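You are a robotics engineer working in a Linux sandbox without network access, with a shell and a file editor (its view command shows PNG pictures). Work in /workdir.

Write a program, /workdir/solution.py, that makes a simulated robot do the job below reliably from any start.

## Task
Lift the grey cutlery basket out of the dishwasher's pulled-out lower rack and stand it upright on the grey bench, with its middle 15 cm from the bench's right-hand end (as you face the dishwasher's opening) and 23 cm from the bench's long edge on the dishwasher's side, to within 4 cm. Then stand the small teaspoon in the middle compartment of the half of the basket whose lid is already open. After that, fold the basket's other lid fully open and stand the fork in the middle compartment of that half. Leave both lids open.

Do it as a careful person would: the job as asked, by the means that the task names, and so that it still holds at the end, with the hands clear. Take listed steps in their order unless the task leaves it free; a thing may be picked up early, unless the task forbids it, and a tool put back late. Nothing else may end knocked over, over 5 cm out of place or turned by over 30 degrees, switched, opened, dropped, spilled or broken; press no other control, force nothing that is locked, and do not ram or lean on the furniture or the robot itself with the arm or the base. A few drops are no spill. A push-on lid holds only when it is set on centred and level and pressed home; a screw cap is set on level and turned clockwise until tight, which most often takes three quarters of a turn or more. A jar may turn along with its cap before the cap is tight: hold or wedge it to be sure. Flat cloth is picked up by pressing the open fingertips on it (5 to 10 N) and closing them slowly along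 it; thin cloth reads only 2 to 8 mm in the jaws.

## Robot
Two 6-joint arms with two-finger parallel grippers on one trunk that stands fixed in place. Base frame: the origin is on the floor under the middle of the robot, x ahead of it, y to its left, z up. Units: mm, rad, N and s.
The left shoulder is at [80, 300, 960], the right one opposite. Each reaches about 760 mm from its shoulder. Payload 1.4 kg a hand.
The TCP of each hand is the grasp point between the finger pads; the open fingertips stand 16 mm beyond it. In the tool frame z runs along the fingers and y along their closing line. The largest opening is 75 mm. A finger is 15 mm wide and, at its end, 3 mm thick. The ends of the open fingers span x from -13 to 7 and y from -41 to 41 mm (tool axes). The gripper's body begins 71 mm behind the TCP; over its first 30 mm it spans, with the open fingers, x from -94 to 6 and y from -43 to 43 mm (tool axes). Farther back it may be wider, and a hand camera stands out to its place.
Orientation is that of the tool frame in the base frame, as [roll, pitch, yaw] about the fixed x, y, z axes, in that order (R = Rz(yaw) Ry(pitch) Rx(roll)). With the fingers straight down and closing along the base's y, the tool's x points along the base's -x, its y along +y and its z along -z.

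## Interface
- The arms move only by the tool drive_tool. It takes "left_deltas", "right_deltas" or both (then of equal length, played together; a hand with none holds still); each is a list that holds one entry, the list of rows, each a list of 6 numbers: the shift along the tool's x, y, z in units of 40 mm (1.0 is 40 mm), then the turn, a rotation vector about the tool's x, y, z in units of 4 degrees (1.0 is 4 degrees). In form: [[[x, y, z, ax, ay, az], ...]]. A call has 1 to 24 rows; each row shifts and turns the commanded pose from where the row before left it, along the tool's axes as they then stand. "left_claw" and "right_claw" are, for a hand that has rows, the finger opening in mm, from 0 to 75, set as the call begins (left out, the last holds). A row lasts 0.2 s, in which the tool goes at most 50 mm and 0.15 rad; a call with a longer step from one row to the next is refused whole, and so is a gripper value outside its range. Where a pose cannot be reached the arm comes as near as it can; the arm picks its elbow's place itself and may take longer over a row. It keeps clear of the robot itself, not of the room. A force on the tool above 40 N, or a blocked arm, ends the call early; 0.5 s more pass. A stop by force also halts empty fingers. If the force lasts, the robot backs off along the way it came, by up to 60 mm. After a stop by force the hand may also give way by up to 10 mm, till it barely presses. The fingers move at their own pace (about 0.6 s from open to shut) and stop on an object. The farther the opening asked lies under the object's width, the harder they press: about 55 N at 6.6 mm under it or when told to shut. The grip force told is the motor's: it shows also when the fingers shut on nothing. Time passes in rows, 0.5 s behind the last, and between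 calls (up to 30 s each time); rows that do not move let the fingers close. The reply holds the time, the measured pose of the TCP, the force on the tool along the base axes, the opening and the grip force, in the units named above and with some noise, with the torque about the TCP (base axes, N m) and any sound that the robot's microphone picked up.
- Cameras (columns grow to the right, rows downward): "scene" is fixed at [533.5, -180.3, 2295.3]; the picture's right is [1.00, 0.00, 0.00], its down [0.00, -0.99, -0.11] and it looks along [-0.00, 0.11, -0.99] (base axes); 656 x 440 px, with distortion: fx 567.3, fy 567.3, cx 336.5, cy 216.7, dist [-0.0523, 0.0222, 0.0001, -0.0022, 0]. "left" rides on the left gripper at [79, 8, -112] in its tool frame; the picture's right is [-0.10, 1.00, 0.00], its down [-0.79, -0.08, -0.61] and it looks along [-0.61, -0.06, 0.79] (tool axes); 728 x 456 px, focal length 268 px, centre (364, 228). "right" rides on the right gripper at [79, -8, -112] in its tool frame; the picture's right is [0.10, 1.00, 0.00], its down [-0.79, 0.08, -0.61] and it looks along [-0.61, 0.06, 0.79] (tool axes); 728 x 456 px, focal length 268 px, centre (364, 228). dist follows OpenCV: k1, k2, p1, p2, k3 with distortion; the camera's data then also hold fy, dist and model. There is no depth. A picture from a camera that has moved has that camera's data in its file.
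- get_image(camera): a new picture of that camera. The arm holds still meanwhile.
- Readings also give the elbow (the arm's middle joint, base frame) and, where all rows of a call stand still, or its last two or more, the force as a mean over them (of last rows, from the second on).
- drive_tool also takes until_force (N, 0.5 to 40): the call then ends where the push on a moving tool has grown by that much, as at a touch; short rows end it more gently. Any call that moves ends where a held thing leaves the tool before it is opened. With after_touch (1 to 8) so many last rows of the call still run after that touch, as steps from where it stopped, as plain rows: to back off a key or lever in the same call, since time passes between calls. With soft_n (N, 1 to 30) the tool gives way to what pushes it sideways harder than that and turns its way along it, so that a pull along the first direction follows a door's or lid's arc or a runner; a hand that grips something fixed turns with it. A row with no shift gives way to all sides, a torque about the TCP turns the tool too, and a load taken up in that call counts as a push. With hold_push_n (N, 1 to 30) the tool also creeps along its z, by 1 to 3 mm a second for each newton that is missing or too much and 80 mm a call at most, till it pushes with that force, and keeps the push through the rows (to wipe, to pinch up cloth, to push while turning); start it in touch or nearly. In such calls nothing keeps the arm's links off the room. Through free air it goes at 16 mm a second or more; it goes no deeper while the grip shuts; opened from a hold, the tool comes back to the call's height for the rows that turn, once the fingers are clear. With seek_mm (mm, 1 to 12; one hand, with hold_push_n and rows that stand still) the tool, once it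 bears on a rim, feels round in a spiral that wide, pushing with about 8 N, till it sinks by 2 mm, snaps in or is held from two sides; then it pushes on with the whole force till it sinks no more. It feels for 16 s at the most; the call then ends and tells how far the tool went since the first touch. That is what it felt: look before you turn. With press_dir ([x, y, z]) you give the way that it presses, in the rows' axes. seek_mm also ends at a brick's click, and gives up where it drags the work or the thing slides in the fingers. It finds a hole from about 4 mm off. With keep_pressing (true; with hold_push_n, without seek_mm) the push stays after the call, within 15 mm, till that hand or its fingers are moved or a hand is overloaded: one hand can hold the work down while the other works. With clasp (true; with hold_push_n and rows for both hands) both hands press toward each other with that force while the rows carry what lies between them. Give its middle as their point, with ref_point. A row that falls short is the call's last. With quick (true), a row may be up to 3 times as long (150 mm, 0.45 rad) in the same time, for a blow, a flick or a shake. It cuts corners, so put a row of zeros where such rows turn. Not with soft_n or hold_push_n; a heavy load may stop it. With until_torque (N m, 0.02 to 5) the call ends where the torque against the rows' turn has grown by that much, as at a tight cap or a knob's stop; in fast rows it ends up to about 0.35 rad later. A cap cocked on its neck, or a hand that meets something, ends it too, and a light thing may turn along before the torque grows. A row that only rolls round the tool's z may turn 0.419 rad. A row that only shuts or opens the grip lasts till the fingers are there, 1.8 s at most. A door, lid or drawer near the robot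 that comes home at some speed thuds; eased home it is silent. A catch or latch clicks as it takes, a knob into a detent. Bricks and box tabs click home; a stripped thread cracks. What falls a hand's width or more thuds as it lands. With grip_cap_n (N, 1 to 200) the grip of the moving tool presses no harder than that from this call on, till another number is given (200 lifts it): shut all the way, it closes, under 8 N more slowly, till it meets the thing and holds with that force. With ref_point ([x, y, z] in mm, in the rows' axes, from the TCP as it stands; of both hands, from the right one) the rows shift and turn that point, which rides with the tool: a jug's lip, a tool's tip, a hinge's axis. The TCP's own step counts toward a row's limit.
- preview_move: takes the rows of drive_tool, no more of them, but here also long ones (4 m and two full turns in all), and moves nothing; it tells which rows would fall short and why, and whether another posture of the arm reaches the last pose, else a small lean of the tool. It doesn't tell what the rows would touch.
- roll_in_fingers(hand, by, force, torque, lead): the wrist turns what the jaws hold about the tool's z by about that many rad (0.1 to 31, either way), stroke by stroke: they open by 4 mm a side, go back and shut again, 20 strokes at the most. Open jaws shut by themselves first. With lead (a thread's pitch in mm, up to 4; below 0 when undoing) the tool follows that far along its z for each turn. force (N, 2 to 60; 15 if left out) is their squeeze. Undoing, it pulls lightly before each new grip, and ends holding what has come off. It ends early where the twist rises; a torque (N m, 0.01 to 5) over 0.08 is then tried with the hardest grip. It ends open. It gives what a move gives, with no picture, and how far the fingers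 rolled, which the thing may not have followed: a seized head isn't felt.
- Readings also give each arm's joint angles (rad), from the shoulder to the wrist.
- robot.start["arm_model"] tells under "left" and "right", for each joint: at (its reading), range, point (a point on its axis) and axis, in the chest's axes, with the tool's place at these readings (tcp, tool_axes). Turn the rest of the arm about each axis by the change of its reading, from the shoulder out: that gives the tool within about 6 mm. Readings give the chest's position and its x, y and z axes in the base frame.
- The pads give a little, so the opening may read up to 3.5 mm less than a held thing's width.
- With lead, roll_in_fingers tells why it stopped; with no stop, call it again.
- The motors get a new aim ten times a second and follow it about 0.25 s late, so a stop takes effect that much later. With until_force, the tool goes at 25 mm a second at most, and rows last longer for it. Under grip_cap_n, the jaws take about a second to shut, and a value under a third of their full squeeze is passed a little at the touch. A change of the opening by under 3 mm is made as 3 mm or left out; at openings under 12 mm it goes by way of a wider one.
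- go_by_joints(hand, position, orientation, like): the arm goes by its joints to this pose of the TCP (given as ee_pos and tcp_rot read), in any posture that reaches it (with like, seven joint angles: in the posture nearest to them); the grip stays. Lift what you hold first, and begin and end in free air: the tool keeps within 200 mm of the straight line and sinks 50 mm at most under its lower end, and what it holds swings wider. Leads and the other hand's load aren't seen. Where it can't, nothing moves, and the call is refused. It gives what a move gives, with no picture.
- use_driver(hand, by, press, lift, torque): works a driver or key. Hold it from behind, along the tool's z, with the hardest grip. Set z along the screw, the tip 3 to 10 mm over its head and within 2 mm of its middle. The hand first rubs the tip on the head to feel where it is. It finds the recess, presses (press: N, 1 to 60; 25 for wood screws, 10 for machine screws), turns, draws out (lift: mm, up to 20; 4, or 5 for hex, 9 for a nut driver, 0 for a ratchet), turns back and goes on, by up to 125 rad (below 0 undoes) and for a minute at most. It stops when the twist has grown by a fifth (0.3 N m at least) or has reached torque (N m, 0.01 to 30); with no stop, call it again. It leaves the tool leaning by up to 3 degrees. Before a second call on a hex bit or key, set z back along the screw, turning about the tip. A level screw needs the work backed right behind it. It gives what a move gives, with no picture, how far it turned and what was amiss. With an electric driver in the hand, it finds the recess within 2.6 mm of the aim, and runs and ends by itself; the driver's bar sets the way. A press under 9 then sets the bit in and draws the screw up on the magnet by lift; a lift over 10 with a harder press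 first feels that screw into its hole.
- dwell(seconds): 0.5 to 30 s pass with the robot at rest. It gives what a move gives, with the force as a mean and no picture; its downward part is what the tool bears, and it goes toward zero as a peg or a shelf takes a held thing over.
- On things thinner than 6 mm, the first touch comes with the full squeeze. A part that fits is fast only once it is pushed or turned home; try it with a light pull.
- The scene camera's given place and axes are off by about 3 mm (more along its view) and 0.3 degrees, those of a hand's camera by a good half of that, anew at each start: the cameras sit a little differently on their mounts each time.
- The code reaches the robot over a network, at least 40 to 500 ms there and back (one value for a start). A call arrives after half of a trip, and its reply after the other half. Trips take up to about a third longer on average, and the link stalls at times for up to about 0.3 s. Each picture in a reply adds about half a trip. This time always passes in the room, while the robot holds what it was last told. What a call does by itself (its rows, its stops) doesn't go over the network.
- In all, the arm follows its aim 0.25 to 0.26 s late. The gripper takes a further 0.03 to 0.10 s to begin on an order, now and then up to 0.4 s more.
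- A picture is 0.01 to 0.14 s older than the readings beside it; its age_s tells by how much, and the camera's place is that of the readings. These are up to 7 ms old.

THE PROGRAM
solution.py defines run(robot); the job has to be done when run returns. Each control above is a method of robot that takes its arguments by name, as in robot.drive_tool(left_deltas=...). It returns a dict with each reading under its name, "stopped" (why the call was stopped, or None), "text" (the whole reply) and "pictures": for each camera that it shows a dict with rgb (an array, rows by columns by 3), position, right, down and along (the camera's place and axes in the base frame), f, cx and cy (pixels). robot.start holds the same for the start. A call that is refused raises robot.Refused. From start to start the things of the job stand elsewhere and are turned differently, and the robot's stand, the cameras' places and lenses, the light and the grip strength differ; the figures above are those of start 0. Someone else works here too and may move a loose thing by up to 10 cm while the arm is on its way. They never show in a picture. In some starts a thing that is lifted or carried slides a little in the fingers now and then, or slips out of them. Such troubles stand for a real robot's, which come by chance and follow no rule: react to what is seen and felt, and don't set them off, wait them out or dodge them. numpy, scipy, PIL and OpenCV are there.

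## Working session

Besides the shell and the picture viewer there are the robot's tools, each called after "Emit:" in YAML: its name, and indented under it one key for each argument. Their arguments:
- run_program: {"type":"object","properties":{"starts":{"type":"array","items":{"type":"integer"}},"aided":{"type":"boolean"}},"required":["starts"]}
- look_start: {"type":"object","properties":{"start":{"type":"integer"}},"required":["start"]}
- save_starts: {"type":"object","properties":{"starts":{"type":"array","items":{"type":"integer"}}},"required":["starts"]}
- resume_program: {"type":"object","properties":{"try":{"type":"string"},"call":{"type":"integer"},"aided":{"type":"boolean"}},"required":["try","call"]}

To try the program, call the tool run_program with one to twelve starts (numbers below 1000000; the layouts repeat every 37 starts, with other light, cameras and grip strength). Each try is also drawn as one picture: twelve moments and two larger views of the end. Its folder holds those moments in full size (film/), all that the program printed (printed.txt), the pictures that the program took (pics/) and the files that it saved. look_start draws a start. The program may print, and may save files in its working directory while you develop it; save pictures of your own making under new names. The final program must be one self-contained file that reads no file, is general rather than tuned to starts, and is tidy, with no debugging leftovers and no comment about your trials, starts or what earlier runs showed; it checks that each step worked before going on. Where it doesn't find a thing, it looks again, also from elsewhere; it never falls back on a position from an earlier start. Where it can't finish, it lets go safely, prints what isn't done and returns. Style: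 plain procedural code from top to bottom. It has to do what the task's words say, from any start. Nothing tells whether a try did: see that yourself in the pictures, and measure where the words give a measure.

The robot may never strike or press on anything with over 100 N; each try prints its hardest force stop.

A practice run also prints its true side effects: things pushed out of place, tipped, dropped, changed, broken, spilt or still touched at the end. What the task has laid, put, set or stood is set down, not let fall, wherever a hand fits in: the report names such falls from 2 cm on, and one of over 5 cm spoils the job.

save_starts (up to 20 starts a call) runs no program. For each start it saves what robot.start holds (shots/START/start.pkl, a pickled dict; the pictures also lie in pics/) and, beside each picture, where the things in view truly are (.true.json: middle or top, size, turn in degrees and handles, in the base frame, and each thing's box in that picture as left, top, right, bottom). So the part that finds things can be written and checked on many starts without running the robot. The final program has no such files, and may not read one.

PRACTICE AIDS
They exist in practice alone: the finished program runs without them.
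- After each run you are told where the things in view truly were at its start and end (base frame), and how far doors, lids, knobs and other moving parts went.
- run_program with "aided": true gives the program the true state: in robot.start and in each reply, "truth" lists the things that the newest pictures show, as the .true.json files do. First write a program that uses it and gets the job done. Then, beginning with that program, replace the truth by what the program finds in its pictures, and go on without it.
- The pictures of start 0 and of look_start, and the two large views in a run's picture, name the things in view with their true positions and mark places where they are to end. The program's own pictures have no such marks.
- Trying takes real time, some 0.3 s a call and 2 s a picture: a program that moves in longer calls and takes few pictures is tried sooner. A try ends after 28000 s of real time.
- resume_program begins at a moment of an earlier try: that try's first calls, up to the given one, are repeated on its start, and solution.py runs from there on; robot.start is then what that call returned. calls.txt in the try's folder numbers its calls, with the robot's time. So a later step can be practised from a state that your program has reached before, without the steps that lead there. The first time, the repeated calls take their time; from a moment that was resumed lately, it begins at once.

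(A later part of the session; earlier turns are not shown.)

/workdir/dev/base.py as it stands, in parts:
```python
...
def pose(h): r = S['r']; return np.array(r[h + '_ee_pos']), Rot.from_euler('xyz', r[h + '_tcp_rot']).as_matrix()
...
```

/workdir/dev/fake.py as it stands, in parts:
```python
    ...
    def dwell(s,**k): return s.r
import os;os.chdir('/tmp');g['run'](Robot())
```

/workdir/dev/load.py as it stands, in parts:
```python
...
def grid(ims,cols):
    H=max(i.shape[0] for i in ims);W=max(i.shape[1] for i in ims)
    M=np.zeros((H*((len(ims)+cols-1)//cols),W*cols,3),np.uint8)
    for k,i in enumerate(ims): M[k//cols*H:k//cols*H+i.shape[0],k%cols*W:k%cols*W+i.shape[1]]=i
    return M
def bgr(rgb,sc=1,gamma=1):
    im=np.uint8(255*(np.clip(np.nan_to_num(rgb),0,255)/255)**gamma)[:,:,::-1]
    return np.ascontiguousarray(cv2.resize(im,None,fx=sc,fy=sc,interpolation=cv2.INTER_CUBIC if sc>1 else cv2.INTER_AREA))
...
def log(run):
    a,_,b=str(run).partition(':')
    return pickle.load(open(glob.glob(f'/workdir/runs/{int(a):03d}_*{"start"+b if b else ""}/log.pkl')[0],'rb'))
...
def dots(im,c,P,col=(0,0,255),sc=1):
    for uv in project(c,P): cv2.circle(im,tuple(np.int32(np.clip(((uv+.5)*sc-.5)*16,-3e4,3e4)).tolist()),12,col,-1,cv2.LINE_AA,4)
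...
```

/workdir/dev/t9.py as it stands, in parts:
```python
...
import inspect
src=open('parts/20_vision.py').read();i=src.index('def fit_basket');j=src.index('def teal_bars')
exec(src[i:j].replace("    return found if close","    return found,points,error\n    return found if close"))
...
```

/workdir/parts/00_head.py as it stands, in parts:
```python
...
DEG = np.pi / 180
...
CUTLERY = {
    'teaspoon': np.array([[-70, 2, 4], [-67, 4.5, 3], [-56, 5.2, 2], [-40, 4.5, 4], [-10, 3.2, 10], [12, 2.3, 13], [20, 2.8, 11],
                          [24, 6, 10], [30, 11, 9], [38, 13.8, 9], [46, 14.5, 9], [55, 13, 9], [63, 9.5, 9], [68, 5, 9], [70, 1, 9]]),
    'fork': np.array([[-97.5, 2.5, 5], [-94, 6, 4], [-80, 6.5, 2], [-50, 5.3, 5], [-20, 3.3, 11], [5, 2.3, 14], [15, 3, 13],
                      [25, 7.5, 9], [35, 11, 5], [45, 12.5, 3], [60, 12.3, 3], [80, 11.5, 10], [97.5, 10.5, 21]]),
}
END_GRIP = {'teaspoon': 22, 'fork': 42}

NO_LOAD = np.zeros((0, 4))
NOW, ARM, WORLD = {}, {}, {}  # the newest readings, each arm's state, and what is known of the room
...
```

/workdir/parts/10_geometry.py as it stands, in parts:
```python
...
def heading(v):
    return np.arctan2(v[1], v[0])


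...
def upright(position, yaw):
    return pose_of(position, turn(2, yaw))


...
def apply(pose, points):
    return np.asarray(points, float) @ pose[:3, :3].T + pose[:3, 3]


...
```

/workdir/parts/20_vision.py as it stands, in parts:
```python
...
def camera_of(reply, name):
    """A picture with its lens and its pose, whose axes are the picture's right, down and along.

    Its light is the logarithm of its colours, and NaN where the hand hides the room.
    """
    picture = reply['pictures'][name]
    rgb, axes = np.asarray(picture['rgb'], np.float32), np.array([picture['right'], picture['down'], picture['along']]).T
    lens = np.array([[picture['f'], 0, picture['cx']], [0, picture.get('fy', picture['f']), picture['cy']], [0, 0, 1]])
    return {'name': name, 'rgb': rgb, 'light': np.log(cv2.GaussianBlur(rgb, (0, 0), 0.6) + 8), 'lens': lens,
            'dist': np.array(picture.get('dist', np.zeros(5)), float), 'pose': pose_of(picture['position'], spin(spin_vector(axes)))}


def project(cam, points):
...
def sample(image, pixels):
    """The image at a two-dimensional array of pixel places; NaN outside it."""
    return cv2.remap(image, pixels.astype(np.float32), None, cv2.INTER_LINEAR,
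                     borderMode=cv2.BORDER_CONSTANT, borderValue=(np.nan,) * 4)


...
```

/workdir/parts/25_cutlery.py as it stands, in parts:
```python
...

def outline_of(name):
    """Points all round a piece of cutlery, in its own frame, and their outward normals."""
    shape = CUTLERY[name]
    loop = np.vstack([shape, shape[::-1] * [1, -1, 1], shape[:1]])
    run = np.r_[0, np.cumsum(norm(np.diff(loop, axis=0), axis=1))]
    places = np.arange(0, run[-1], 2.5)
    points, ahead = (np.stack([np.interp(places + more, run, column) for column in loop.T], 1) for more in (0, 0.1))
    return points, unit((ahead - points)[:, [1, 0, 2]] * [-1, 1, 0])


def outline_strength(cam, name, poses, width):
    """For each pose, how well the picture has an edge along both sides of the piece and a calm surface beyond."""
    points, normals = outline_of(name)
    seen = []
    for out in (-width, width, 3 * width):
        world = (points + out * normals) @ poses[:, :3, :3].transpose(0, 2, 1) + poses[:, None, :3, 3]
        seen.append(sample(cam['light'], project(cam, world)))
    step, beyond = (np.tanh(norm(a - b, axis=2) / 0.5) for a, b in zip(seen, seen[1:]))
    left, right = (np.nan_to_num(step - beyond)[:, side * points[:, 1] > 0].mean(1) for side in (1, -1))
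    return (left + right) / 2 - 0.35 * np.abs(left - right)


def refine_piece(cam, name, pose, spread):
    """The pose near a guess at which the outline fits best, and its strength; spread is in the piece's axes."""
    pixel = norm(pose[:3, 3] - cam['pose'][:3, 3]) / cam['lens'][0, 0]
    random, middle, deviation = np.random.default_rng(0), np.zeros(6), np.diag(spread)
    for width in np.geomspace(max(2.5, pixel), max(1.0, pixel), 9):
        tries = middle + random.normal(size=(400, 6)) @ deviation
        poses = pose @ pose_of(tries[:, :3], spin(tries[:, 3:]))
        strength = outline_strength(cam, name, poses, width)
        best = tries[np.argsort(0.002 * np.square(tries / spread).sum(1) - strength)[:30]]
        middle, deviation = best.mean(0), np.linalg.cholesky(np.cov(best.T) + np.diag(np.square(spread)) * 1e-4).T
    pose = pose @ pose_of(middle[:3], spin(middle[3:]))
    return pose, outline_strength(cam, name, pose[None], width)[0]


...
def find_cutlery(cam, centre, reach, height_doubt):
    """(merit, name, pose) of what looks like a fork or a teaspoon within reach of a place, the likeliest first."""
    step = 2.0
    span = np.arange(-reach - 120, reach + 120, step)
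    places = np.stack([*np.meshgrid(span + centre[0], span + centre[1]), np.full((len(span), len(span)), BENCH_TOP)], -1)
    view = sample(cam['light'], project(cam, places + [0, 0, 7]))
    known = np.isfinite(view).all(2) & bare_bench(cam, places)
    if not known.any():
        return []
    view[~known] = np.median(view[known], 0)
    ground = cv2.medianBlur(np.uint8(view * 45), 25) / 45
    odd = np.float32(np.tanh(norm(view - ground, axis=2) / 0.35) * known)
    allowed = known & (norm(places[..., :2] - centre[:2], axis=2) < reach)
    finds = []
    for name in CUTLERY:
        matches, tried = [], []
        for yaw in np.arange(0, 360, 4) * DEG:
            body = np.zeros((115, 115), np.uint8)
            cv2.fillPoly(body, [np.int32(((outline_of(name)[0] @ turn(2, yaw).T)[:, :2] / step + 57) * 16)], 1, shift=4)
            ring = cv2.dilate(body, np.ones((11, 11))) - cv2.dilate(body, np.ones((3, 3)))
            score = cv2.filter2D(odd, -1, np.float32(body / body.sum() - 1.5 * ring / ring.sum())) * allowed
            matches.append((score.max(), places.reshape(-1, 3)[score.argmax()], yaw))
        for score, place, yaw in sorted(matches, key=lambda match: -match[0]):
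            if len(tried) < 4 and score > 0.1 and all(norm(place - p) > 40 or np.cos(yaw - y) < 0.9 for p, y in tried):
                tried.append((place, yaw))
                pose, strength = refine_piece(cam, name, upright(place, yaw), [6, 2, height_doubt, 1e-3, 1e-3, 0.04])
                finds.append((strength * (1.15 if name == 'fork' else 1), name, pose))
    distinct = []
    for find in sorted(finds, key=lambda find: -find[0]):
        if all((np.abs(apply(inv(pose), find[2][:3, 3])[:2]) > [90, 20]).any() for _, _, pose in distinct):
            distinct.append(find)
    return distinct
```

View /workdir/view/a.png

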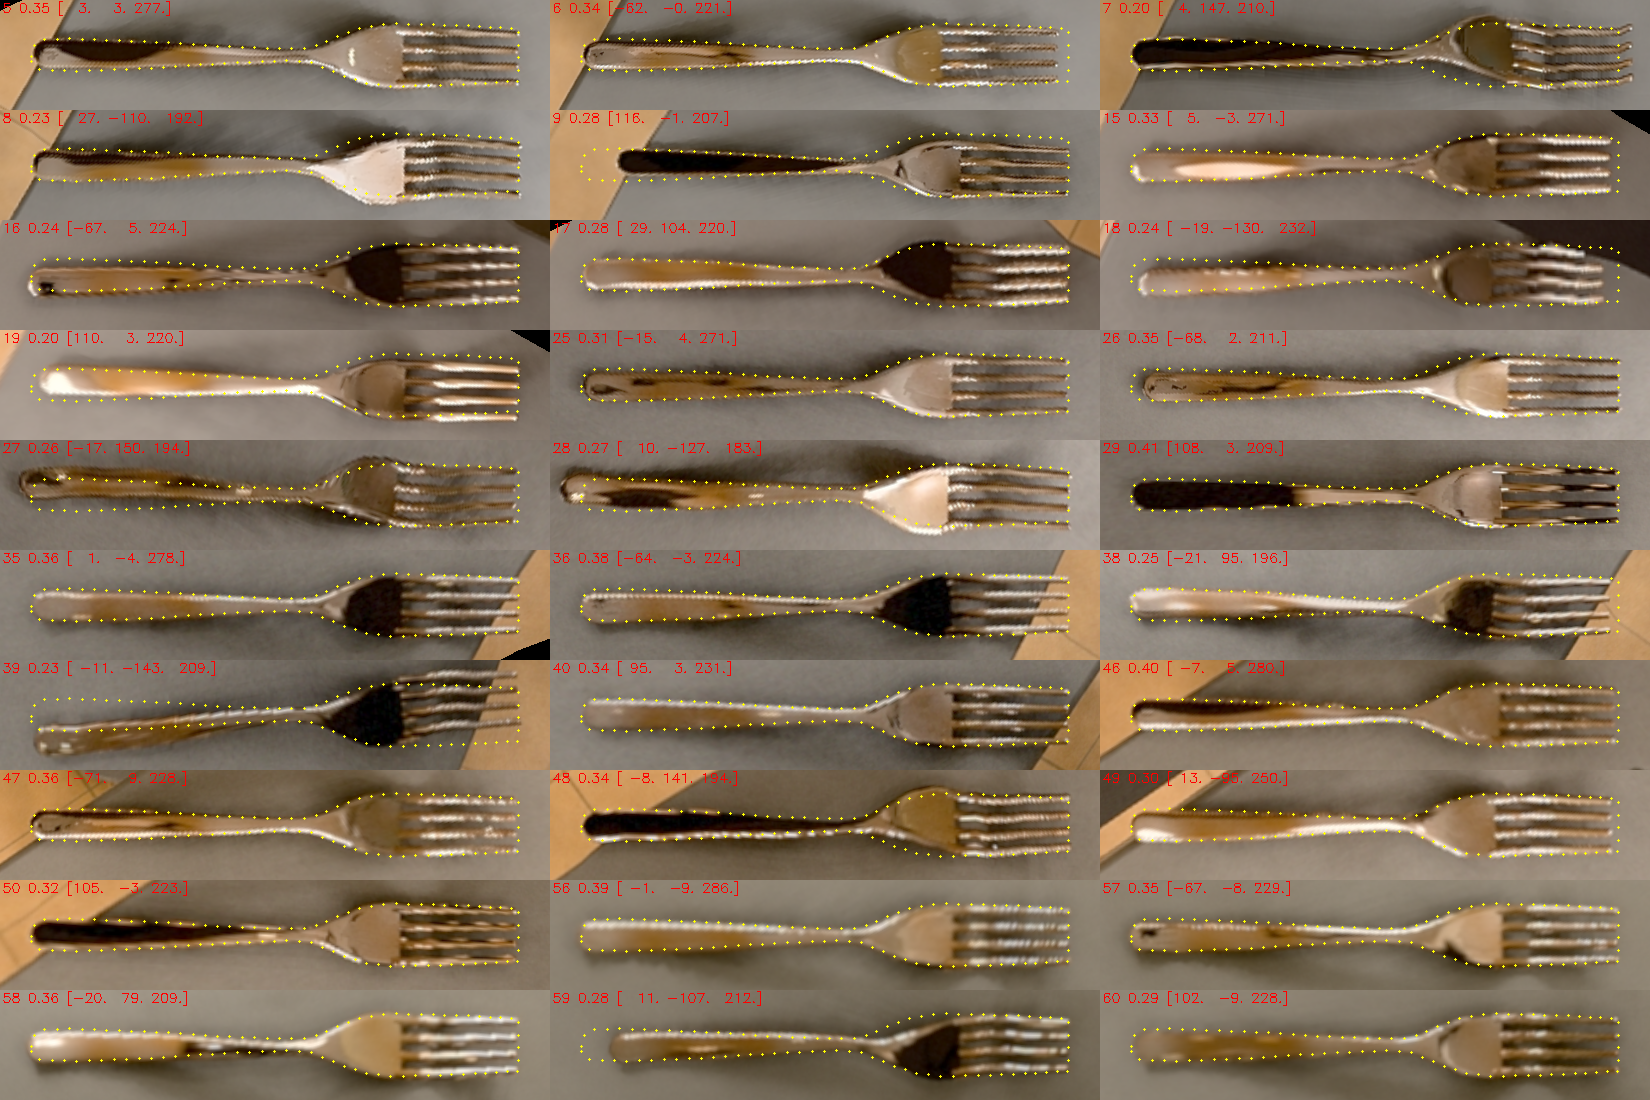

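```bash
cd /workdir; cat > dev/t24.py <<'E'
import load
from load import *
D=pickle.load(open('dev/cut.pkl','rb'))
PAR=dict(chroma=1,sat=.5,inner=0,extra=0,ends=1,calm=1,sat2=.5)
_O={}
def strength(cam,name,poses,width):
    points,normals=outline_of(name);P=PAR
    if cam.get('ch')!=P['chroma']:
        l=cam['light'];m=l.mean(2,keepdims=True);cam['l2']=m+(l-m)*P['chroma'];cam['ch']=P['chroma']
    R=poses[:, :3, :3].transpose(0, 2, 1);a=project(cam,points@R+poses[:,None,:3,3]);b=project(cam,(points+normals*width)@R+poses[:,None,:3,3])-a
    S=lambda k:sample(cam['l2'],a+k*b)
    i,o,oo=S(-1),S(1),S(3)
    pred=o+(o-oo)*P['extra']
    step=norm(i-pred,axis=2)
    if P['inner']: step=np.maximum(step,P['inner']*norm(S(-2.2)-pred,axis=2))
    e=np.nan_to_num(np.tanh(step/P['sat'])-P['calm']*np.tanh(norm(o-oo,axis=2)/P['sat2']))
    w=1+(P['ends']-1)*np.abs(normals[:,0])**2
    left,right=((e*w)[:,side*points[:,1]>0].sum(1)/w[side*points[:,1]>0].sum() for side in (1,-1))
    return (left+right)/2-.35*np.abs(left-right)
load.outline_strength=strength
def search(c,n,P,K=3):
    best=None
    for k in range(K):
        r=np.random.default_rng(k).normal(size=4)*[4,4,0,.04]*(k>0)
        p,st=refine_piece(c,n,P@upright(r[:3],r[3]),[8,5,8,1e-3,1e-3,.05])
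        if best is None or st>best[1]: best=(p,st)
    return best
def evaluate(K=2):
    Y=[];Z={};S=[]
    for d in D:
        d['f2'],d['s2']=search(d['cam'],d['name'],d['P'],K);Y.append(heading((inv(d['P'])@d['f2'])[:,0])/DEG);Z.setdefault((d['s'],d['name']),[]).append(d['f2'][2,3]-710);S.append(d['s2'])
    Y=np.abs(Y);dz=np.abs(np.concatenate([np.array(z)-np.median(z) for z in Z.values()]))
    return 'yaw mean %.2f >2: %d  dz mean %.2f >6: %d  strength min %.2f med %.2f'%(Y.mean(),(Y>2).sum(),dz.mean(),(dz>6).sum(),min(S),np.median(S))
if __name__=='__main__':
    base=dict(PAR)
    for v in eval(sys.argv[1]):
        PAR.update(base);PAR.update(v);print(v,evaluate(),flush=True)
E
export OMP_NUM_THREADS=1; (python3 dev/t24.py "[{},dict(chroma=3),dict(chroma=3,ends=4),dict(chroma=3,ends=4,inner=.8),dict(chroma=3,ends=4,extra=.7)]" > /tmp/o1 &  python3 dev/t24.py "[dict(chroma=5,ends=4),dict(chroma=3,ends=4,sat=.25,sat2=.25),dict(chroma=3,ends=4,sat=.25,sat2=.5),dict(chroma=3,ends=4,sat=.3,sat2=.3,calm=1.5),dict(chroma=3,ends=4,sat=.3,sat2=.3,inner=.8,extra=.5)]" > /tmp/o2; wait); cat /tmp/o1 /tmp/o2
```

```text
{} yaw mean 1.29 >2: 12  dz mean 4.41 >6: 18  strength min 0.12 med 0.28
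{'chroma': 3} yaw mean 0.81 >2: 4  dz mean 3.61 >6: 15  strength min 0.17 med 0.27
{'chroma': 3, 'ends': 4} yaw mean 0.84 >2: 7  dz mean 2.85 >6: 7  strength min 0.20 med 0.31
{'chroma': 3, 'ends': 4, 'inner': 0.8} yaw mean 1.07 >2: 9  dz mean 2.69 >6: 9  strength min 0.26 med 0.36
{'chroma': 3, 'ends': 4, 'extra': 0.7} yaw mean 0.82 >2: 4  dz mean 1.98 >6: 5  strength min 0.09 med 0.30
{'chroma': 5, 'ends': 4} yaw mean 0.82 >2: 6  dz mean 2.55 >6: 6  strength min 0.20 med 0.29
{'chroma': 3, 'ends': 4, 'sat': 0.25, 'sat2': 0.25} yaw mean 1.12 >2: 10  dz mean 2.94 >6: 7  strength min 0.16 med 0.23
{'chroma': 3, 'ends': 4, 'sat': 0.25, 'sat2': 0.5} yaw mean 0.92 >2: 8  dz mean 2.56 >6: 8  strength min 0.33 med 0.41
{'chroma': 3, 'ends': 4, 'sat': 0.3, 'sat2': 0.3, 'calm': 1.5} yaw mean 1.94 >2: 20  dz mean 7.11 >6: 29  strength min -0.13 med -0.03
{'chroma': 3, 'ends': 4, 'sat': 0.3, 'sat2': 0.3, 'inner': 0.8, 'extra': 0.5} yaw mean 1.42 >2: 19  dz mean 3.13 >6: 10  strength min 0.22 med 0.31
```

```bash
cd /workdir; cat > dev/t25.py <<'E'
from t24 import *
import t24
name=sys.argv[1];PAR.update(chroma=3,ends=4,extra=.7)
DD=[d for d in D if d['name']==name];t24.D[:]=DD
def total(): return np.mean([strength(d['cam'],name,d['f2'][None],1.0)[0] for d in DD if d['ok']])
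C=CUTLERY[name]=CUTLERY[name].astype(float)
for it in range(4):
    print(evaluate(3 if it==0 else 2),flush=True)
    for d in DD: d['ok']=abs(heading((inv(d['P'])@d['f2'])[:,0]))<2*DEG
    for rep in range(2):
      for k in range(len(C)):
        for j,steps in ((1,np.arange(-1,1.1,.25)),(2,np.arange(-2,2.1,.5))):
            v=C[k,j];sc=[]
            for s in steps: C[k,j]=v+s;sc.append(total())
            sc=np.convolve(np.pad(sc,1,'edge'),[.25,.5,.25],'valid');C[k,j]=v+steps[np.argmax(sc-1e-4*np.abs(steps))]
    print(C.tolist(),total(),flush=True)
print(evaluate())
E
export OMP_NUM_THREADS=1; (python3 dev/t25.py fork > /tmp/o1 &  python3 dev/t25.py teaspoon > /tmp/o2; wait); cat /tmp/o1 /tmp/o2
```

```text
yaw mean 0.63 >2: 1  dz mean 1.37 >6: 0  strength min 0.20 med 0.29
[[-97.5, 2.25, 5.0], [-94.0, 6.0, 4.0], [-80.0, 6.5, 2.0], [-50.0, 6.05, 5.5], [-20.0, 4.55, 9.5], [5.0, 3.3, 13.0], [15.0, 3.25, 14.0], [25.0, 7.5, 11.0], [35.0, 11.0, 9.0], [45.0, 12.75, 6.5], [60.0, 12.8, 2.5], [80.0, 12.0, 9.5], [97.5, 10.5, 21.0]] 0.34040931900570404
yaw mean 0.48 >2: 0  dz mean 1.63 >6: 1  strength min 0.23 med 0.37
[[-97.5, 2.25, 5.0], [-94.0, 6.0, 4.0], [-80.0, 6.25, 2.5], [-50.0, 6.3, 5.5], [-20.0, 4.8, 9.5], [5.0, 3.3, 12.0], [15.0, 3.5, 13.5], [25.0, 7.0, 12.5], [35.0, 11.25, 9.5], [45.0, 12.75, 7.5], [60.0, 12.8, 2.5], [80.0, 12.25, 9.5], [97.5, 10.5, 21.0]] 0.3641280445381343
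yaw mean 0.51 >2: 0  dz mean 1.78 >6: 1  strength min 0.24 med 0.37
[[-97.5, 2.25, 5.0], [-94.0, 6.0, 4.5], [-80.0, 6.25, 2.5], [-50.0, 6.3, 5.5], [-20.0, 4.8, 9.5], [5.0, 3.05, 12.0], [15.0, 3.75, 13.0], [25.0, 7.0, 12.5], [35.0, 11.0, 10.0], [45.0, 12.75, 7.0], [60.0, 13.05, 2.5], [80.0, 12.25, 10.0], [97.5, 10.75, 21.0]] 0.3717691700239953
yaw mean 0.52 >2: 0  dz mean 1.78 >6: 1  strength min 0.27 med 0.37
[[-97.5, 2.25, 5.0], [-94.0, 6.0, 4.5], [-80.0, 6.25, 3.0], [-50.0, 6.3, 5.5], [-20.0, 4.8, 9.5], [5.0, 3.3, 12.0], [15.0, 3.75, 13.0], [25.0, 7.0, 12.0], [35.0, 11.0, 10.5], [45.0, 12.75, 6.5], [60.0, 13.05, 2.5], [80.0, 12.25, 10.0], [97.5, 10.75, 21.0]] 0.37588781539382027
yaw mean 0.53 >2: 0  dz mean 1.75 >6: 1  strength min 0.27 med 0.38
yaw mean 0.86 >2: 2  dz mean 1.72 >6: 2  strength min 0.09 med 0.36
[[-70.0, 2.0, 4.0], [-67.0, 4.5, 3.5], [-56.0, 4.95, 2.5], [-40.0, 5.0, 4.0], [-10.0, 3.2, 9.5], [12.0, 2.55, 13.0], [20.0, 2.8, 11.5], [24.0, 5.0, 10.5], [30.0, 11.0, 9.0], [38.0, 14.3, 8.5], [46.0, 14.75, 8.5], [55.0, 13.0, 9.0], [63.0, 9.75, 9.0], [68.0, 5.25, 9.0], [70.0, 0.75, 8.5]] 0.36253263485715015
yaw mean 0.92 >2: 3  dz mean 2.33 >6: 3  strength min 0.16 med 0.39
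[[-70.0, 2.5, 4.0], [-67.0, 4.5, 3.5], [-56.0, 4.95, 2.5], [-40.0, 5.0, 4.0], [-10.0, 3.2, 9.0], [12.0, 2.55, 13.0], [20.0, 2.8, 11.5], [24.0, 4.75, 10.5], [30.0, 11.0, 9.0], [38.0, 14.3, 8.5], [46.0, 14.75, 8.5], [55.0, 13.0, 9.0], [63.0, 9.75, 9.0], [68.0, 5.5, 9.0], [70.0, 0.5, 8.0]] 0.3836386014897797
yaw mean 0.90 >2: 2  dz mean 2.04 >6: 2  strength min 0.17 med 0.38
[[-70.0, 2.75, 4.0], [-67.0, 4.5, 3.5], [-56.0, 4.95, 3.0], [-40.0, 5.0, 4.0], [-10.0, 3.2, 9.0], [12.0, 2.55, 13.0], [20.0, 2.8, 11.5], [24.0, 4.75, 10.5], [30.0, 11.0, 9.0], [38.0, 14.3, 8.5], [46.0, 14.75, 8.5], [55.0, 13.25, 8.5], [63.0, 9.75, 9.0], [68.0, 5.5, 9.0], [70.0, 0.75, 8.0]] 0.39216417846727564
yaw mean 0.93 >2: 4  dz mean 2.41 >6: 3  strength min 0.18 med 0.38
[[-70.0, 2.75, 4.0], [-67.0, 4.5, 4.0], [-56.0, 4.7, 3.5], [-40.0, 5.0, 4.0], [-10.0, 3.2, 9.0], [12.0, 2.55, 13.0], [20.0, 2.8, 11.5], [24.0, 4.75, 10.5], [30.0, 11.0, 9.0], [38.0, 14.3, 8.5], [46.0, 14.75, 8.5], [55.0, 13.25, 8.5], [63.0, 10.0, 9.0], [68.0, 5.75, 9.0], [70.0, 0.75, 8.0]] 0.386358130938988
yaw mean 0.98 >2: 4  dz mean 2.48 >6: 4  strength min 0.18 med 0.38
```

```bash
cd /workdir; python3 - <<'E'
s=open('parts/00_head.py').read()
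a=s.index("    'teaspoon': np.array");b=s.index("}\nEND_GRIP")
s=s[:a]+"""    'teaspoon': np.array([[-70, 2.5, 4], [-67, 4.5, 3.5], [-56, 5, 3], [-40, 4.8, 4], [-10, 3.2, 9], [12, 2.6, 13], [20, 2.8, 11.5],
                          [24, 4.8, 10.5], [30, 11, 9], [38, 14.2, 8.5], [46, 14.7, 8.5], [55, 13.2, 8.5], [63, 9.8, 9], [68, 5.5, 9],
                          [70, 1, 8.5]]),
    'fork': np.array([[-97.5, 2.3, 5], [-94, 6, 4.5], [-80, 6.3, 3], [-50, 6.2, 5.5], [-20, 4.8, 9.5], [5, 3.2, 12], [15, 3.7, 13],
                      [25, 7, 12], [35, 11, 10], [45, 12.7, 6.5], [60, 13, 2.5], [80, 12.2, 10], [97.5, 10.7, 21]]),
"""+s[b:]
open('parts/00_head.py','w').write(s)
E
export OMP_NUM_THREADS=1; (python3 dev/t24.py "[dict(chroma=3,ends=4,extra=.7),dict(chroma=3,ends=4,extra=.4),dict(chroma=3,ends=4,extra=1),dict(chroma=4,ends=4,extra=.7),dict(chroma=4,ends=3,extra=.7,sat=.7,sat2=.7),dict(chroma=4,ends=3,extra=.7,sat=1,sat2=1)]" > /tmp/o1 &  python3 dev/t24.py "[dict(chroma=4,ends=4,extra=.7,calm=.6),dict(chroma=4,ends=4,extra=.7,sat=.5,sat2=1),dict(chroma=4,ends=4,extra=.7,sat=.8,sat2=.5),dict(chroma=6,ends=4,extra=.7,sat=.8,sat2=.8),dict(chroma=4,ends=4,extra=.7,inner=.6),dict(chroma=4,ends=4,extra=.7,inner=.6,sat=.8,sat2=.8)]" > /tmp/o2; wait); cat /tmp/o1 /tmp/o2
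```

```text
{'chroma': 3, 'ends': 4, 'extra': 0.7} yaw mean 0.75 >2: 3  dz mean 2.03 >6: 4  strength min 0.13 med 0.38
{'chroma': 3, 'ends': 4, 'extra': 0.4} yaw mean 0.84 >2: 6  dz mean 1.97 >6: 4  strength min 0.18 med 0.39
{'chroma': 3, 'ends': 4, 'extra': 1} yaw mean 0.71 >2: 3  dz mean 1.86 >6: 3  strength min 0.14 med 0.38
{'chroma': 4, 'ends': 4, 'extra': 0.7} yaw mean 0.76 >2: 4  dz mean 1.98 >6: 3  strength min 0.19 med 0.38
{'chroma': 4, 'ends': 3, 'extra': 0.7, 'sat': 0.7, 'sat2': 0.7} yaw mean 0.67 >2: 2  dz mean 1.71 >6: 3  strength min 0.19 med 0.40
{'chroma': 4, 'ends': 3, 'extra': 0.7, 'sat': 1, 'sat2': 1} yaw mean 0.62 >2: 1  dz mean 1.57 >6: 2  strength min 0.19 med 0.40
{'chroma': 4, 'ends': 4, 'extra': 0.7, 'calm': 0.6} yaw mean 0.69 >2: 2  dz mean 1.61 >6: 1  strength min 0.42 med 0.59
{'chroma': 4, 'ends': 4, 'extra': 0.7, 'sat': 0.5, 'sat2': 1} yaw mean 0.74 >2: 1  dz mean 1.86 >6: 3  strength min 0.40 med 0.57
{'chroma': 4, 'ends': 4, 'extra': 0.7, 'sat': 0.8, 'sat2': 0.5} yaw mean 0.67 >2: 3  dz mean 1.54 >6: 0  strength min 0.05 med 0.27
{'chroma': 6, 'ends': 4, 'extra': 0.7, 'sat': 0.8, 'sat2': 0.8} yaw mean 0.70 >2: 1  dz mean 1.50 >6: 0  strength min 0.21 med 0.40
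{'chroma': 4, 'ends': 4, 'extra': 0.7, 'inner': 0.6} yaw mean 0.96 >2: 7  dz mean 2.60 >6: 6  strength min 0.23 med 0.39
{'chroma': 4, 'ends': 4, 'extra': 0.7, 'inner': 0.6, 'sat': 0.8, 'sat2': 0.8} yaw mean 0.83 >2: 4  dz mean 1.98 >6: 2  strength min 0.27 med 0.41
```

```bash
cd /workdir; python3 - <<'E'
s=open('parts/20_vision.py').read()
s=s.replace("""    Its light is the logarithm of its colours, and NaN where the hand hides the room.""","""    Its light is the logarithm of its colours, with tint counting more than shade, and NaN where the hand hides the room.""")
s=s.replace("""    return {'name': name, 'rgb': rgb, 'light': np.log(cv2.GaussianBlur(rgb, (0, 0), 0.6) + 8), 'lens': lens,""","""    light = np.log(cv2.GaussianBlur(rgb, (0, 0), 0.6) + 8)
    return {'name': name, 'rgb': rgb, 'light': 5 * light - 4 * light.mean(2, keepdims=True), 'lens': lens,""")
open('parts/20_vision.py','w').write(s)
s=open('parts/25_cutlery.py').read()
a=s.index("    seen = []");b=s.index("    return (left + right)")
s=s[:a]+"""    edge, beside = (project(cam, spots @ poses[:, :3, :3].transpose(0, 2, 1) + poses[:, None, :3, 3])
                    for spots in (points, points + width * normals))
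    inside, outside, beyond = (sample(cam['light'], edge + out * (beside - edge)) for out in (-1, 1, 3))
    shading = outside - beyond
    signs = np.nan_to_num(np.tanh(norm(inside - outside - 0.8 * shading, axis=2)) - np.tanh(norm(shading, axis=2)))
    left, right = (np.average(signs, 1, (1 + 3 * normals[:, 0] ** 2) * (side * points[:, 1] > 0)) for side in (1, -1))
"""+s[b:]
s=s.replace("""    ground = cv2.medianBlur(np.uint8(view * 45), 25) / 45
    odd = np.float32(np.tanh(norm(view - ground, axis=2) / 0.35) * known)""","""    ground = cv2.medianBlur(np.uint8(np.clip(view * 36, 0, 255)), 25) / 36
    odd = np.float32(np.tanh(norm(view - ground, axis=2) / 0.8) * known)""")
s=s.replace("[6, 2, height_doubt, 1e-3, 1e-3, 0.04]","[7, 3, height_doubt, 1e-3, 1e-3, 0.05]")
open('parts/25_cutlery.py','w').write(s)
E
cat dev/t19.py
cat > dev/t26.py <<'E'
from load import *
D=pickle.load(open('dev/cut.pkl','rb'));rng=np.random.default_rng(0);part=int(sys.argv[1])
for k,d in list(enumerate(D))[part::2]:
    c=d['cam'];l=np.log(cv2.GaussianBlur(c['rgb'],(0,0),.6)+8);c['light']=5*l-4*l.mean(2,keepdims=True)+0*c['light']
    WORLD.clear();WORLD.update(d['world']);ARM.update(d['arm']);NOW.update(d['now'])
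    F=find_cutlery(c,d['P'][:3,3]+[*rng.normal(size=2)*30,0],130,7);out=''
    for m,n,p in F[:3]:
        e=inv(d['P'])@p;good=n==d['name'] and norm(e[:2,3])<22 and abs(heading(e[:,0]))<.1
        out+=' | %s %.2f %s'%('OK' if good else n,m,'%.1f'%(heading(e[:,0])/DEG) if good else '')
    print(k,d['s'],d['name'],out)
E
export OMP_NUM_THREADS=1; (python3 dev/t26.py 0 > /tmp/o1 &  python3 dev/t26.py 1 > /tmp/o2; wait); cat /tmp/o1 /tmp/o2 | sort -n
```

```text
from t16 import *
ims=[]
for s in range(37):
    t=setup(s);st,_=shot(s);NOW.update(st);c=camera_of(st,'scene');t0=time.time();o=[]
    F=find_cutlery(c,apply(WORLD['bench'],[250,480,0]),380,.1)
    for m,n,P in F[:4]:
        d=[k for k in CUTLERY if k in t and norm(P[:2,3]-t[k]['centre'][:2])<50]
        o.append(f"{n[0]} {m:.2f} "+(f"={d[0][0]} {norm(P[:2,3]-t[d[0]]['centre'][:2]):.0f} {wrapd(heading(P[:,0])/DEG-t[d[0]]['yaw']):.0f}" if d else str(P[:2,3].round())))
    print(s,' | '.join(o),round(time.time()-t0,1))
0 1 teaspoon  | OK 0.50 0.6 | teaspoon 0.20  | teaspoon 0.10 
1 1 teaspoon  | OK 0.52 0.8 | teaspoon 0.21  | teaspoon 0.12 
2 1 teaspoon  | OK 0.39 0.1 | teaspoon 0.08  | teaspoon 0.08 
3 1 teaspoon  | OK 0.38 2.2 | teaspoon 0.13  | fork 0.10 
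4 1 teaspoon  | OK 0.52 0.4 | teaspoon 0.23  | teaspoon 0.09 
5 1 fork  | OK 0.53 0.3 | teaspoon 0.18  | fork 0.10 
6 1 fork  | OK 0.48 0.5 | teaspoon 0.16  | fork 0.10 
7 1 fork  | OK 0.57 1.1 | fork 0.16  | teaspoon 0.13 
8 1 fork  | OK 0.57 -0.0 | teaspoon 0.15 
9 1 fork  | OK 0.47 0.7 | teaspoon 0.16  | teaspoon 0.06 
10 3 teaspoon  | OK 0.39 1.3 | teaspoon 0.10  | fork 0.05 
11 3 teaspoon  | OK 0.46 1.4 | fork 0.12  | teaspoon 0.08 
12 3 teaspoon  | OK 0.48 0.2 | teaspoon 0.17  | fork 0.10 
13 3 teaspoon  | OK 0.33 2.7 | teaspoon 0.06  | fork -0.00 
14 3 teaspoon  | OK 0.48 0.7 | teaspoon 0.21  | fork 0.04 
15 3 fork  | OK 0.46 0.9 | teaspoon 0.11  | fork 0.03 
16 3 fork  | OK 0.47 1.1 | teaspoon 0.21  | fork 0.09 
17 3 fork  | OK 0.53 0.4 | fork 0.18  | fork 0.05 
18 3 fork  | teaspoon 0.25  | teaspoon 0.06  | teaspoon 0.04 
19 3 fork  | OK 0.56 0.3 | teaspoon 0.09 
20 8 teaspoon  | OK 0.52 0.9 | teaspoon 0.16  | fork 0.05 
21 8 teaspoon  | OK 0.48 -0.2 | teaspoon 0.10  | fork 0.08 
22 8 teaspoon  | OK 0.35 -1.9 | teaspoon 0.14  | fork 0.08 
23 8 teaspoon  | OK 0.55 1.1 | teaspoon 0.23  | teaspoon 0.14 
24 8 teaspoon  | OK 0.50 0.6 | teaspoon 0.26  | teaspoon 0.16 
25 8 fork  | OK 0.46 -0.8 | fork 0.16  | teaspoon 0.13 
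26 8 fork  | OK 0.47 -0.7 | fork 0.15  | fork 0.13 
27 8 fork  | OK 0.41 -0.6 | teaspoon 0.18 
28 8 fork  | OK 0.52 -1.5 | fork 0.12  | fork 0.11 
29 8 fork  | OK 0.57 -0.9 | teaspoon 0.16 
30 14 teaspoon  | OK 0.41 0.3 | teaspoon 0.18  | fork 0.11 
31 14 teaspoon  | OK 0.35 0.5 | fork 0.10  | fork 0.08 
32 14 teaspoon  | OK 0.38 -0.5 | teaspoon 0.16  | teaspoon 0.13 
33 14 teaspoon  | teaspoon 0.18  | teaspoon 0.13  | teaspoon 0.06 
34 14 teaspoon  | OK 0.40 1.3 | teaspoon 0.14  | fork 0.12 
35 14 fork  | OK 0.42 0.3 | fork 0.16  | fork 0.06 
36 14 fork  | OK 0.42 -0.1 | fork 0.11  | fork 0.07 
37 14 teaspoon  | OK 0.30 0.8 | fork 0.13  | teaspoon 0.11 
38 14 fork  | OK 0.47 -0.2 | teaspoon 0.10  | teaspoon 0.08 
39 14 fork  | OK 0.53 0.5 | fork 0.09  | fork 0.08 
40 14 fork  | OK 0.45 -0.2 | fork 0.13  | teaspoon 0.13 
41 17 teaspoon  | OK 0.41 0.8 | teaspoon 0.11  | teaspoon 0.06 
42 17 teaspoon  | OK 0.33 1.0 | teaspoon 0.07  | teaspoon 0.02 
43 17 teaspoon  | OK 0.35 0.4 | teaspoon 0.13  | teaspoon 0.08 
44 17 teaspoon  | OK 0.37 1.1 | teaspoon 0.11  | teaspoon 0.04 
45 17 teaspoon  | OK 0.41 0.5 | teaspoon 0.14  | teaspoon 0.10 
46 17 fork  | OK 0.41 0.4 | fork 0.13  | fork 0.08 
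47 17 fork  | OK 0.45 0.4 | teaspoon 0.16  | fork 0.15 
48 17 fork  | OK 0.48 0.7 | fork 0.10 
49 17 fork  | OK 0.37 0.2 | teaspoon 0.11  | fork 0.10 
50 17 fork  | OK 0.36 0.4 | teaspoon 0.15  | fork 0.10 
51 26 teaspoon  | OK 0.22 1.2 | teaspoon 0.04  | fork 0.02 
52 26 teaspoon  | teaspoon 0.16  | teaspoon 0.12  | fork 0.06 
53 26 teaspoon  | teaspoon 0.20  | teaspoon 0.09  | fork 0.06 
54 26 teaspoon  | OK 0.41 1.0 | teaspoon 0.06  | fork -0.00 
55 26 teaspoon  | OK 0.30 0.3 | fork 0.20  | teaspoon 0.14 
56 26 fork  | OK 0.27 -0.6 | teaspoon 0.14  | fork 0.08 
57 26 fork  | OK 0.31 -0.8 | fork 0.11  | teaspoon 0.08 
58 26 fork  | OK 0.43 -0.2 | fork 0.12  | fork 0.04 
59 26 fork  | OK 0.49 0.2 | fork 0.10  | fork 0.04 
60 26 fork  | OK 0.32 0.2 | teaspoon 0.07  | fork 0.03 
```

```bash
cd /workdir; cat > dev/t27.py <<'E'
from load import *
D=pickle.load(open('dev/cut.pkl','rb'));ims=[]
for k in eval(sys.argv[1]):
    d=D[k];c=d['cam'];l=np.log(cv2.GaussianBlur(c['rgb'],(0,0),.6)+8);c['light']=5*l-4*l.mean(2,keepdims=True)+0*c['light']
    WORLD.clear();WORLD.update(d['world']);ARM.update(d['arm']);NOW.update(d['now'])
    F=find_cutlery(c,d['P'][:3,3],130,7);im=bgr(c['rgb'],1.5,.7)
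    for (m,n,p),col in zip(F,[(0,255,255),(255,0,255),(255,0,0)]): dots(im,c,apply(p,outline_of(n)[0][::2]),col,1.5)
    cv2.putText(im,f"{k} "+' '.join('%s %.2f'%(n[0],m) for m,n,p in F[:3]),(254,14),0,.5,(0,0,255));ims.append(im[:420,250:850])
cv2.imwrite('view/a.png',grid(ims,3))
E
python3 dev/t27.py "18,33,52,53,24,4"
```

```text
(no output)
```

View /workdir/view/a.png

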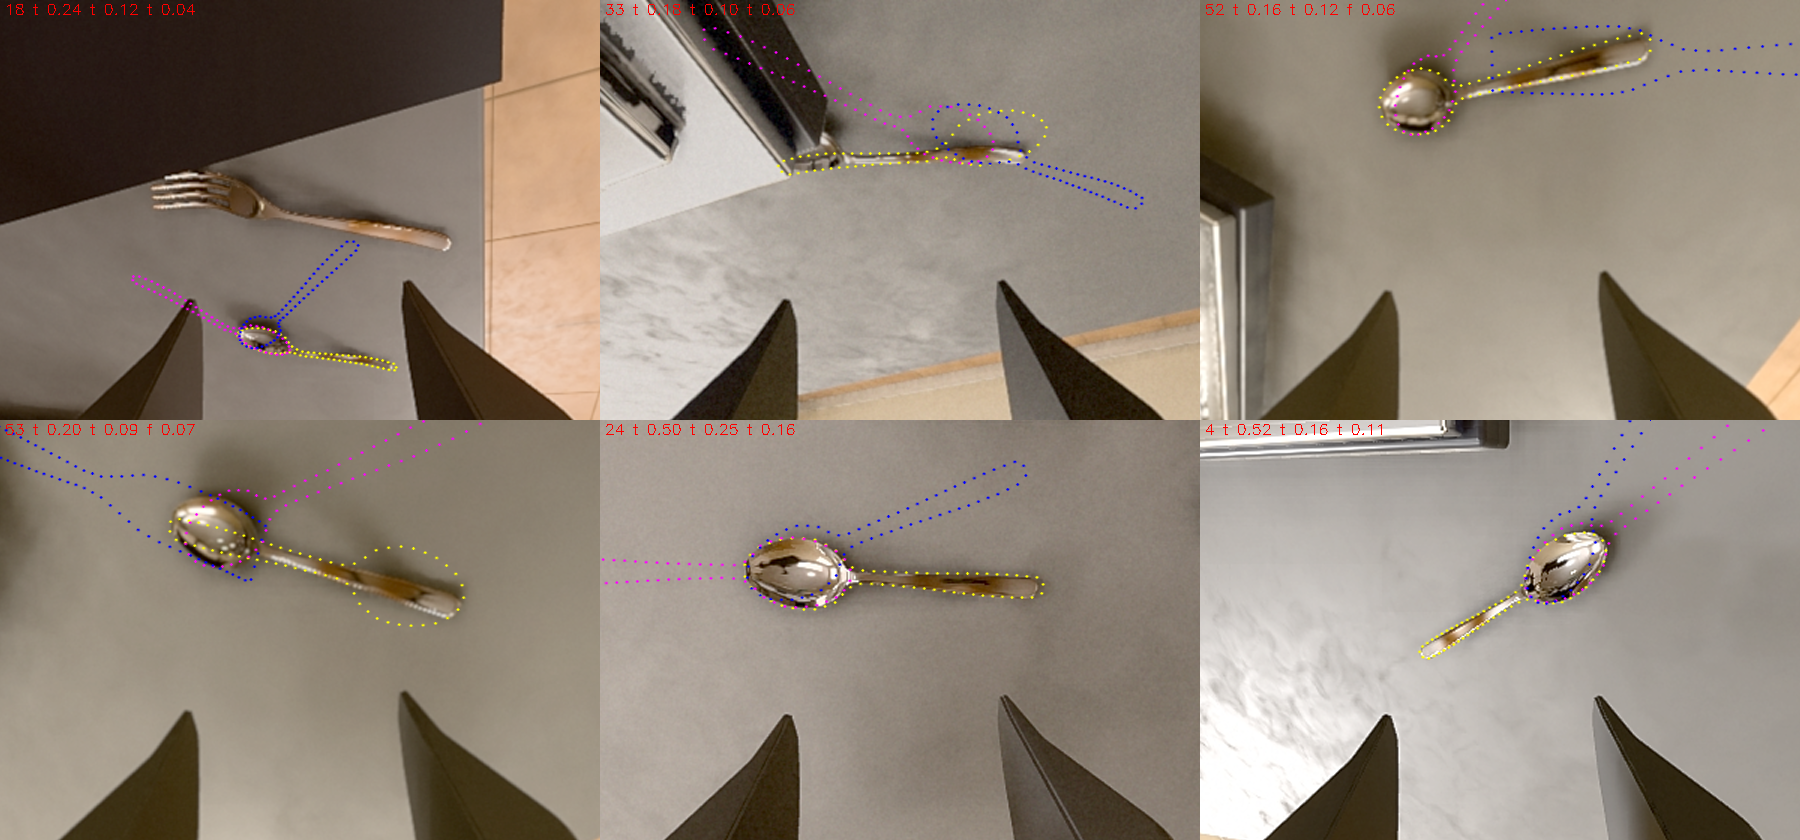

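```bash
cd /workdir; python3 - <<'E'
s=open('parts/25_cutlery.py').read()
a=s.index("    left, right = (np.average");b=s.index("def refine_piece")
s=s[:a]+"""    parts = np.array([np.average(signs, 1, (1 + 3 * normals[:, 0] ** 2) * (side * points[:, 1] > 0) * (end * (points[:, 0] - 15) > 0))
                      for side in (1, -1) for end in (1, -1)])
    return parts.mean(0) - SPR * parts.std(0)


"""+s[b:]
s=s.replace("np.geomspace(max(2.5, pixel), max(1.0, pixel), 9)","np.geomspace(max(2.5, pixel), max(WID, pixel), 9)")
s=s.replace("    return pose, outline_strength(cam, name, pose[None], width)[0]","    return pose, outline_strength(cam, name, pose[None], width)[0]")
s=s.replace("def outline_of","import os\nSPR,WID=eval(os.environ.get('PP','.6,1.4'))\ndef outline_of",1)
open('parts/25_cutlery.py','w').write(s)
E
cat > dev/t26.py <<'E'
from load import *
D=pickle.load(open('dev/cut.pkl','rb'));rng=np.random.default_rng(0);G=[];Bd=[];miss=[];Y=[]
for k,d in list(enumerate(D)):
    if k in (18,33): continue
    c=d['cam'];l=np.log(cv2.GaussianBlur(c['rgb'],(0,0),.6)+8);c['light']=5*l-4*l.mean(2,keepdims=True)+0*c['light']
    WORLD.clear();WORLD.update(d['world']);ARM.update(d['arm']);NOW.update(d['now'])
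    F=find_cutlery(c,d['P'][:3,3]+[*rng.normal(size=2)*30,0],130,7);g=0
    for m,n,p in F:
        e=inv(d['world']['lying'][n])@p;good=norm(e[:2,3])<22 and abs(heading(e[:,0]))<.1
        if good and n==d['name']: G.append(m);g=1;Y.append(abs(heading(e[:,0]))/DEG)
        elif not good: Bd.append(m)
    if not g: miss.append(k)
np.set_printoptions(precision=2)
print(os.environ.get('PP'),'miss',miss,'good',np.sort(G)[:6],'bad',np.sort(Bd)[-6:],'yaw',np.mean(Y),np.sort(Y)[-4:])
E
export OMP_NUM_THREADS=1; (for p in .6,1.0 .6,1.4; do PP=$p python3 dev/t26.py; done > /tmp/o1 &  for p in .6,1.8 .3,1.4; do PP=$p python3 dev/t26.py; done > /tmp/o2; wait); cat /tmp/o1 /tmp/o2
```

```text
.6,1.0 miss [52] good [0.18 0.26 0.28 0.3  0.31 0.31] bad [0.14 0.15 0.16 0.16 0.16 0.16] yaw 0.6452723032705623 [1.38 1.83 2.07 2.16]
.6,1.4 miss [] good [0.24 0.27 0.28 0.3  0.33 0.34] bad [0.17 0.19 0.19 0.19 0.2  0.21] yaw 0.7364934406275214 [1.73 2.15 2.18 3.03]
.6,1.8 miss [] good [0.34 0.36 0.37 0.38 0.38 0.38] bad [0.21 0.22 0.22 0.22 0.24 0.25] yaw 0.7798107322517529 [1.88 2.03 3.09 3.41]
.3,1.4 miss [] good [0.27 0.3  0.31 0.32 0.37 0.38] bad [0.21 0.21 0.22 0.23 0.23 0.24] yaw 0.6905383518823807 [1.7  1.73 1.73 2.05]
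```

```bash
cd /workdir; python3 - <<'E'
s=open('parts/25_cutlery.py').read()
s=s.replace("import os\nSPR,WID=eval(os.environ.get('PP','.6,1.4'))\n","").replace("SPR","0.7").replace("np.geomspace(max(2.5, pixel), max(WID, pixel), 9)","np.geomspace(max(2.6, pixel), max(1.65, pixel), 9)")
open('parts/25_cutlery.py','w').write(s)
E
sed -i '1a import os' dev/t26.py; export OMP_NUM_THREADS=1; (python3 dev/t26.py > /tmp/o1 &  python3 dev/t19.py > /tmp/o2; wait); cat /tmp/o1 /tmp/o2
```

```text
None miss [] good [0.29 0.32 0.33 0.33 0.35 0.35] bad [0.19 0.2  0.2  0.21 0.22 0.23] yaw 0.7651672043893821 [1.97 2.19 3.06 3.37]
0 f 0.25 =f 3 1 | t 0.05 [551. 394.] | t 0.03 [510. 375.] | f 0.02 [ 423. -141.] 2.6
1 t 0.26 =t 10 1 | f 0.26 =f 9 -0 | t 0.13 [172. 340.] | f -0.03 [433. -94.] 2.8
2 t 0.40 =t 7 1 | f 0.04 [445. -89.] | f 0.00 [474.   4.] 2.6
3 f 0.39 =f 9 1 | f 0.16 [186. 219.] | f -0.00 [ 422. -156.] | t -0.08 [470.   4.] 2.6
4 t 0.21 =f 10 -7 | t 0.02 [449. -76.] | t -0.05 [ 421. -179.] 2.7
5 t 0.32 =t 14 1 | t 0.11 [237. 344.] | f -0.02 [ 444. -115.] 2.6
6 t 0.37 =t 12 -0 | f 0.35 =f 11 0 | t 0.02 [ 423. -197.] | f -0.04 [ 445. -106.] 2.7
7 f 0.40 =f 10 -0 | t 0.13 [190. 109.] | f 0.04 [437. -97.] | t 0.00 [465.   7.] 2.5
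8 t 0.49 =t 7 0 | t 0.18 =f 11 3 | f 0.03 [457. -30.] | f 0.00 [ 426. -152.] 2.3
9 f 0.34 [635. 432.] | f 0.26 =f 13 -0 | f 0.09 [428. -99.] 2.3
10 f 0.36 =f 7 -0 | t 0.34 =t 10 -0 | f 0.01 [ 433. -140.] 2.3
11 t 0.41 =t 10 0 | f 0.26 =f 11 0 | f 0.08 [ 435. -167.] 2.4
12 t 0.47 =t 3 0 | f 0.31 =f 7 -0 | f 0.16 [592. 391.] 2.4
13 t 0.36 =t 7 0 | f 0.30 =f 5 -0 | f 0.09 [ 432. -196.] | f 0.02 [491. -15.] 2.4
14 t 0.34 =t 6 -2 | f 0.34 =f 6 -0 | t 0.07 [460. -35.] | f 0.02 [ 427. -152.] 2.5
15 f 0.31 =f 10 1 | t 0.22 =t 11 -2 | f 0.06 [183. 216.] | f 0.05 [ 432. -144.] 2.5
16 t 0.54 =t 7 0 | f 0.37 =f 4 -1 | f 0.05 [ 504. -106.] 2.6
17 t 0.39 =t 2 1 | f 0.02 [ 433. -143.] | f 0.02 [470.  -4.] 2.4
18 t 0.39 =t 5 -0 | f 0.34 =f 5 -1 | f 0.03 [ 447. -124.] 2.8
19 t 0.30 =t 4 -1 | f 0.15 [448. -96.] 3.0
20 t 0.54 =t 5 0 | f 0.22 =f 8 1 | f 0.10 [ 429. -119.] | t 0.08 [636. 322.] 3.1
21 t 0.30 =t 6 1 | f 0.19 =f 11 -174 | t 0.05 [427. 148.] | f 0.03 [298.  66.] 3.2
22 f 0.32 =f 6 0 | f 0.05 [ 274. -423.] 3.2
23 t 0.22 =f 5 4 | f 0.03 [ 285. -406.] 3.2
24 t 0.32 =t 4 -2 | f 0.05 [442. -86.] | t -0.01 [469.  12.] | f -0.02 [ 423. -176.] 3.2
25 f 0.27 =f 10 -0 | f -0.01 [ 430. -138.] 3.2
26 t 0.32 =t 14 3 | f 0.25 [599. 437.] | f 0.22 =f 32 -0 | f 0.09 [ 428. -187.] 3.3
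27 t 0.36 =t 7 -0 | f 0.29 =f 6 1 | f 0.11 [516. -32.] 3.3
28 t 0.49 =t 6 1 | f 0.45 =f 2 0 | f -0.01 [ 447. -134.] 3.2
29 t 0.34 =t 3 -2 | f 0.06 [178. 164.] | f -0.02 [ 427. -148.] 3.0
30 t 0.50 =t 8 -0 | f 0.06 [ 423. -162.] | t 0.05 [603. 392.] | f 0.00 [474.  29.] 3.0
31 t 0.41 =t 6 -0 | t 0.07 [449. 220.] | f 0.07 [415. 218.] | f 0.02 [ 414. -164.] 3.0
32 t 0.38 =t 6 1 | f 0.15 =f 6 -1 | f 0.04 [ 425. -178.] 2.9
33 f 0.24 =f 10 1 | f 0.10 [ 443. -131.] 2.8
34 t 0.37 =t 6 1 | f 0.14 [419. 239.] | f 0.03 [ 423. -151.] | t -0.01 [450. -50.] 2.8
35 t 0.45 =t 9 -0 | f 0.33 =f 11 0 | f 0.00 [ 422. -158.] 2.9
36 f 0.36 =f 17 -0 | t 0.35 =t 15 1 | t 0.07 [502. 417.] | f 0.04 [ 421. -186.] 2.9
```

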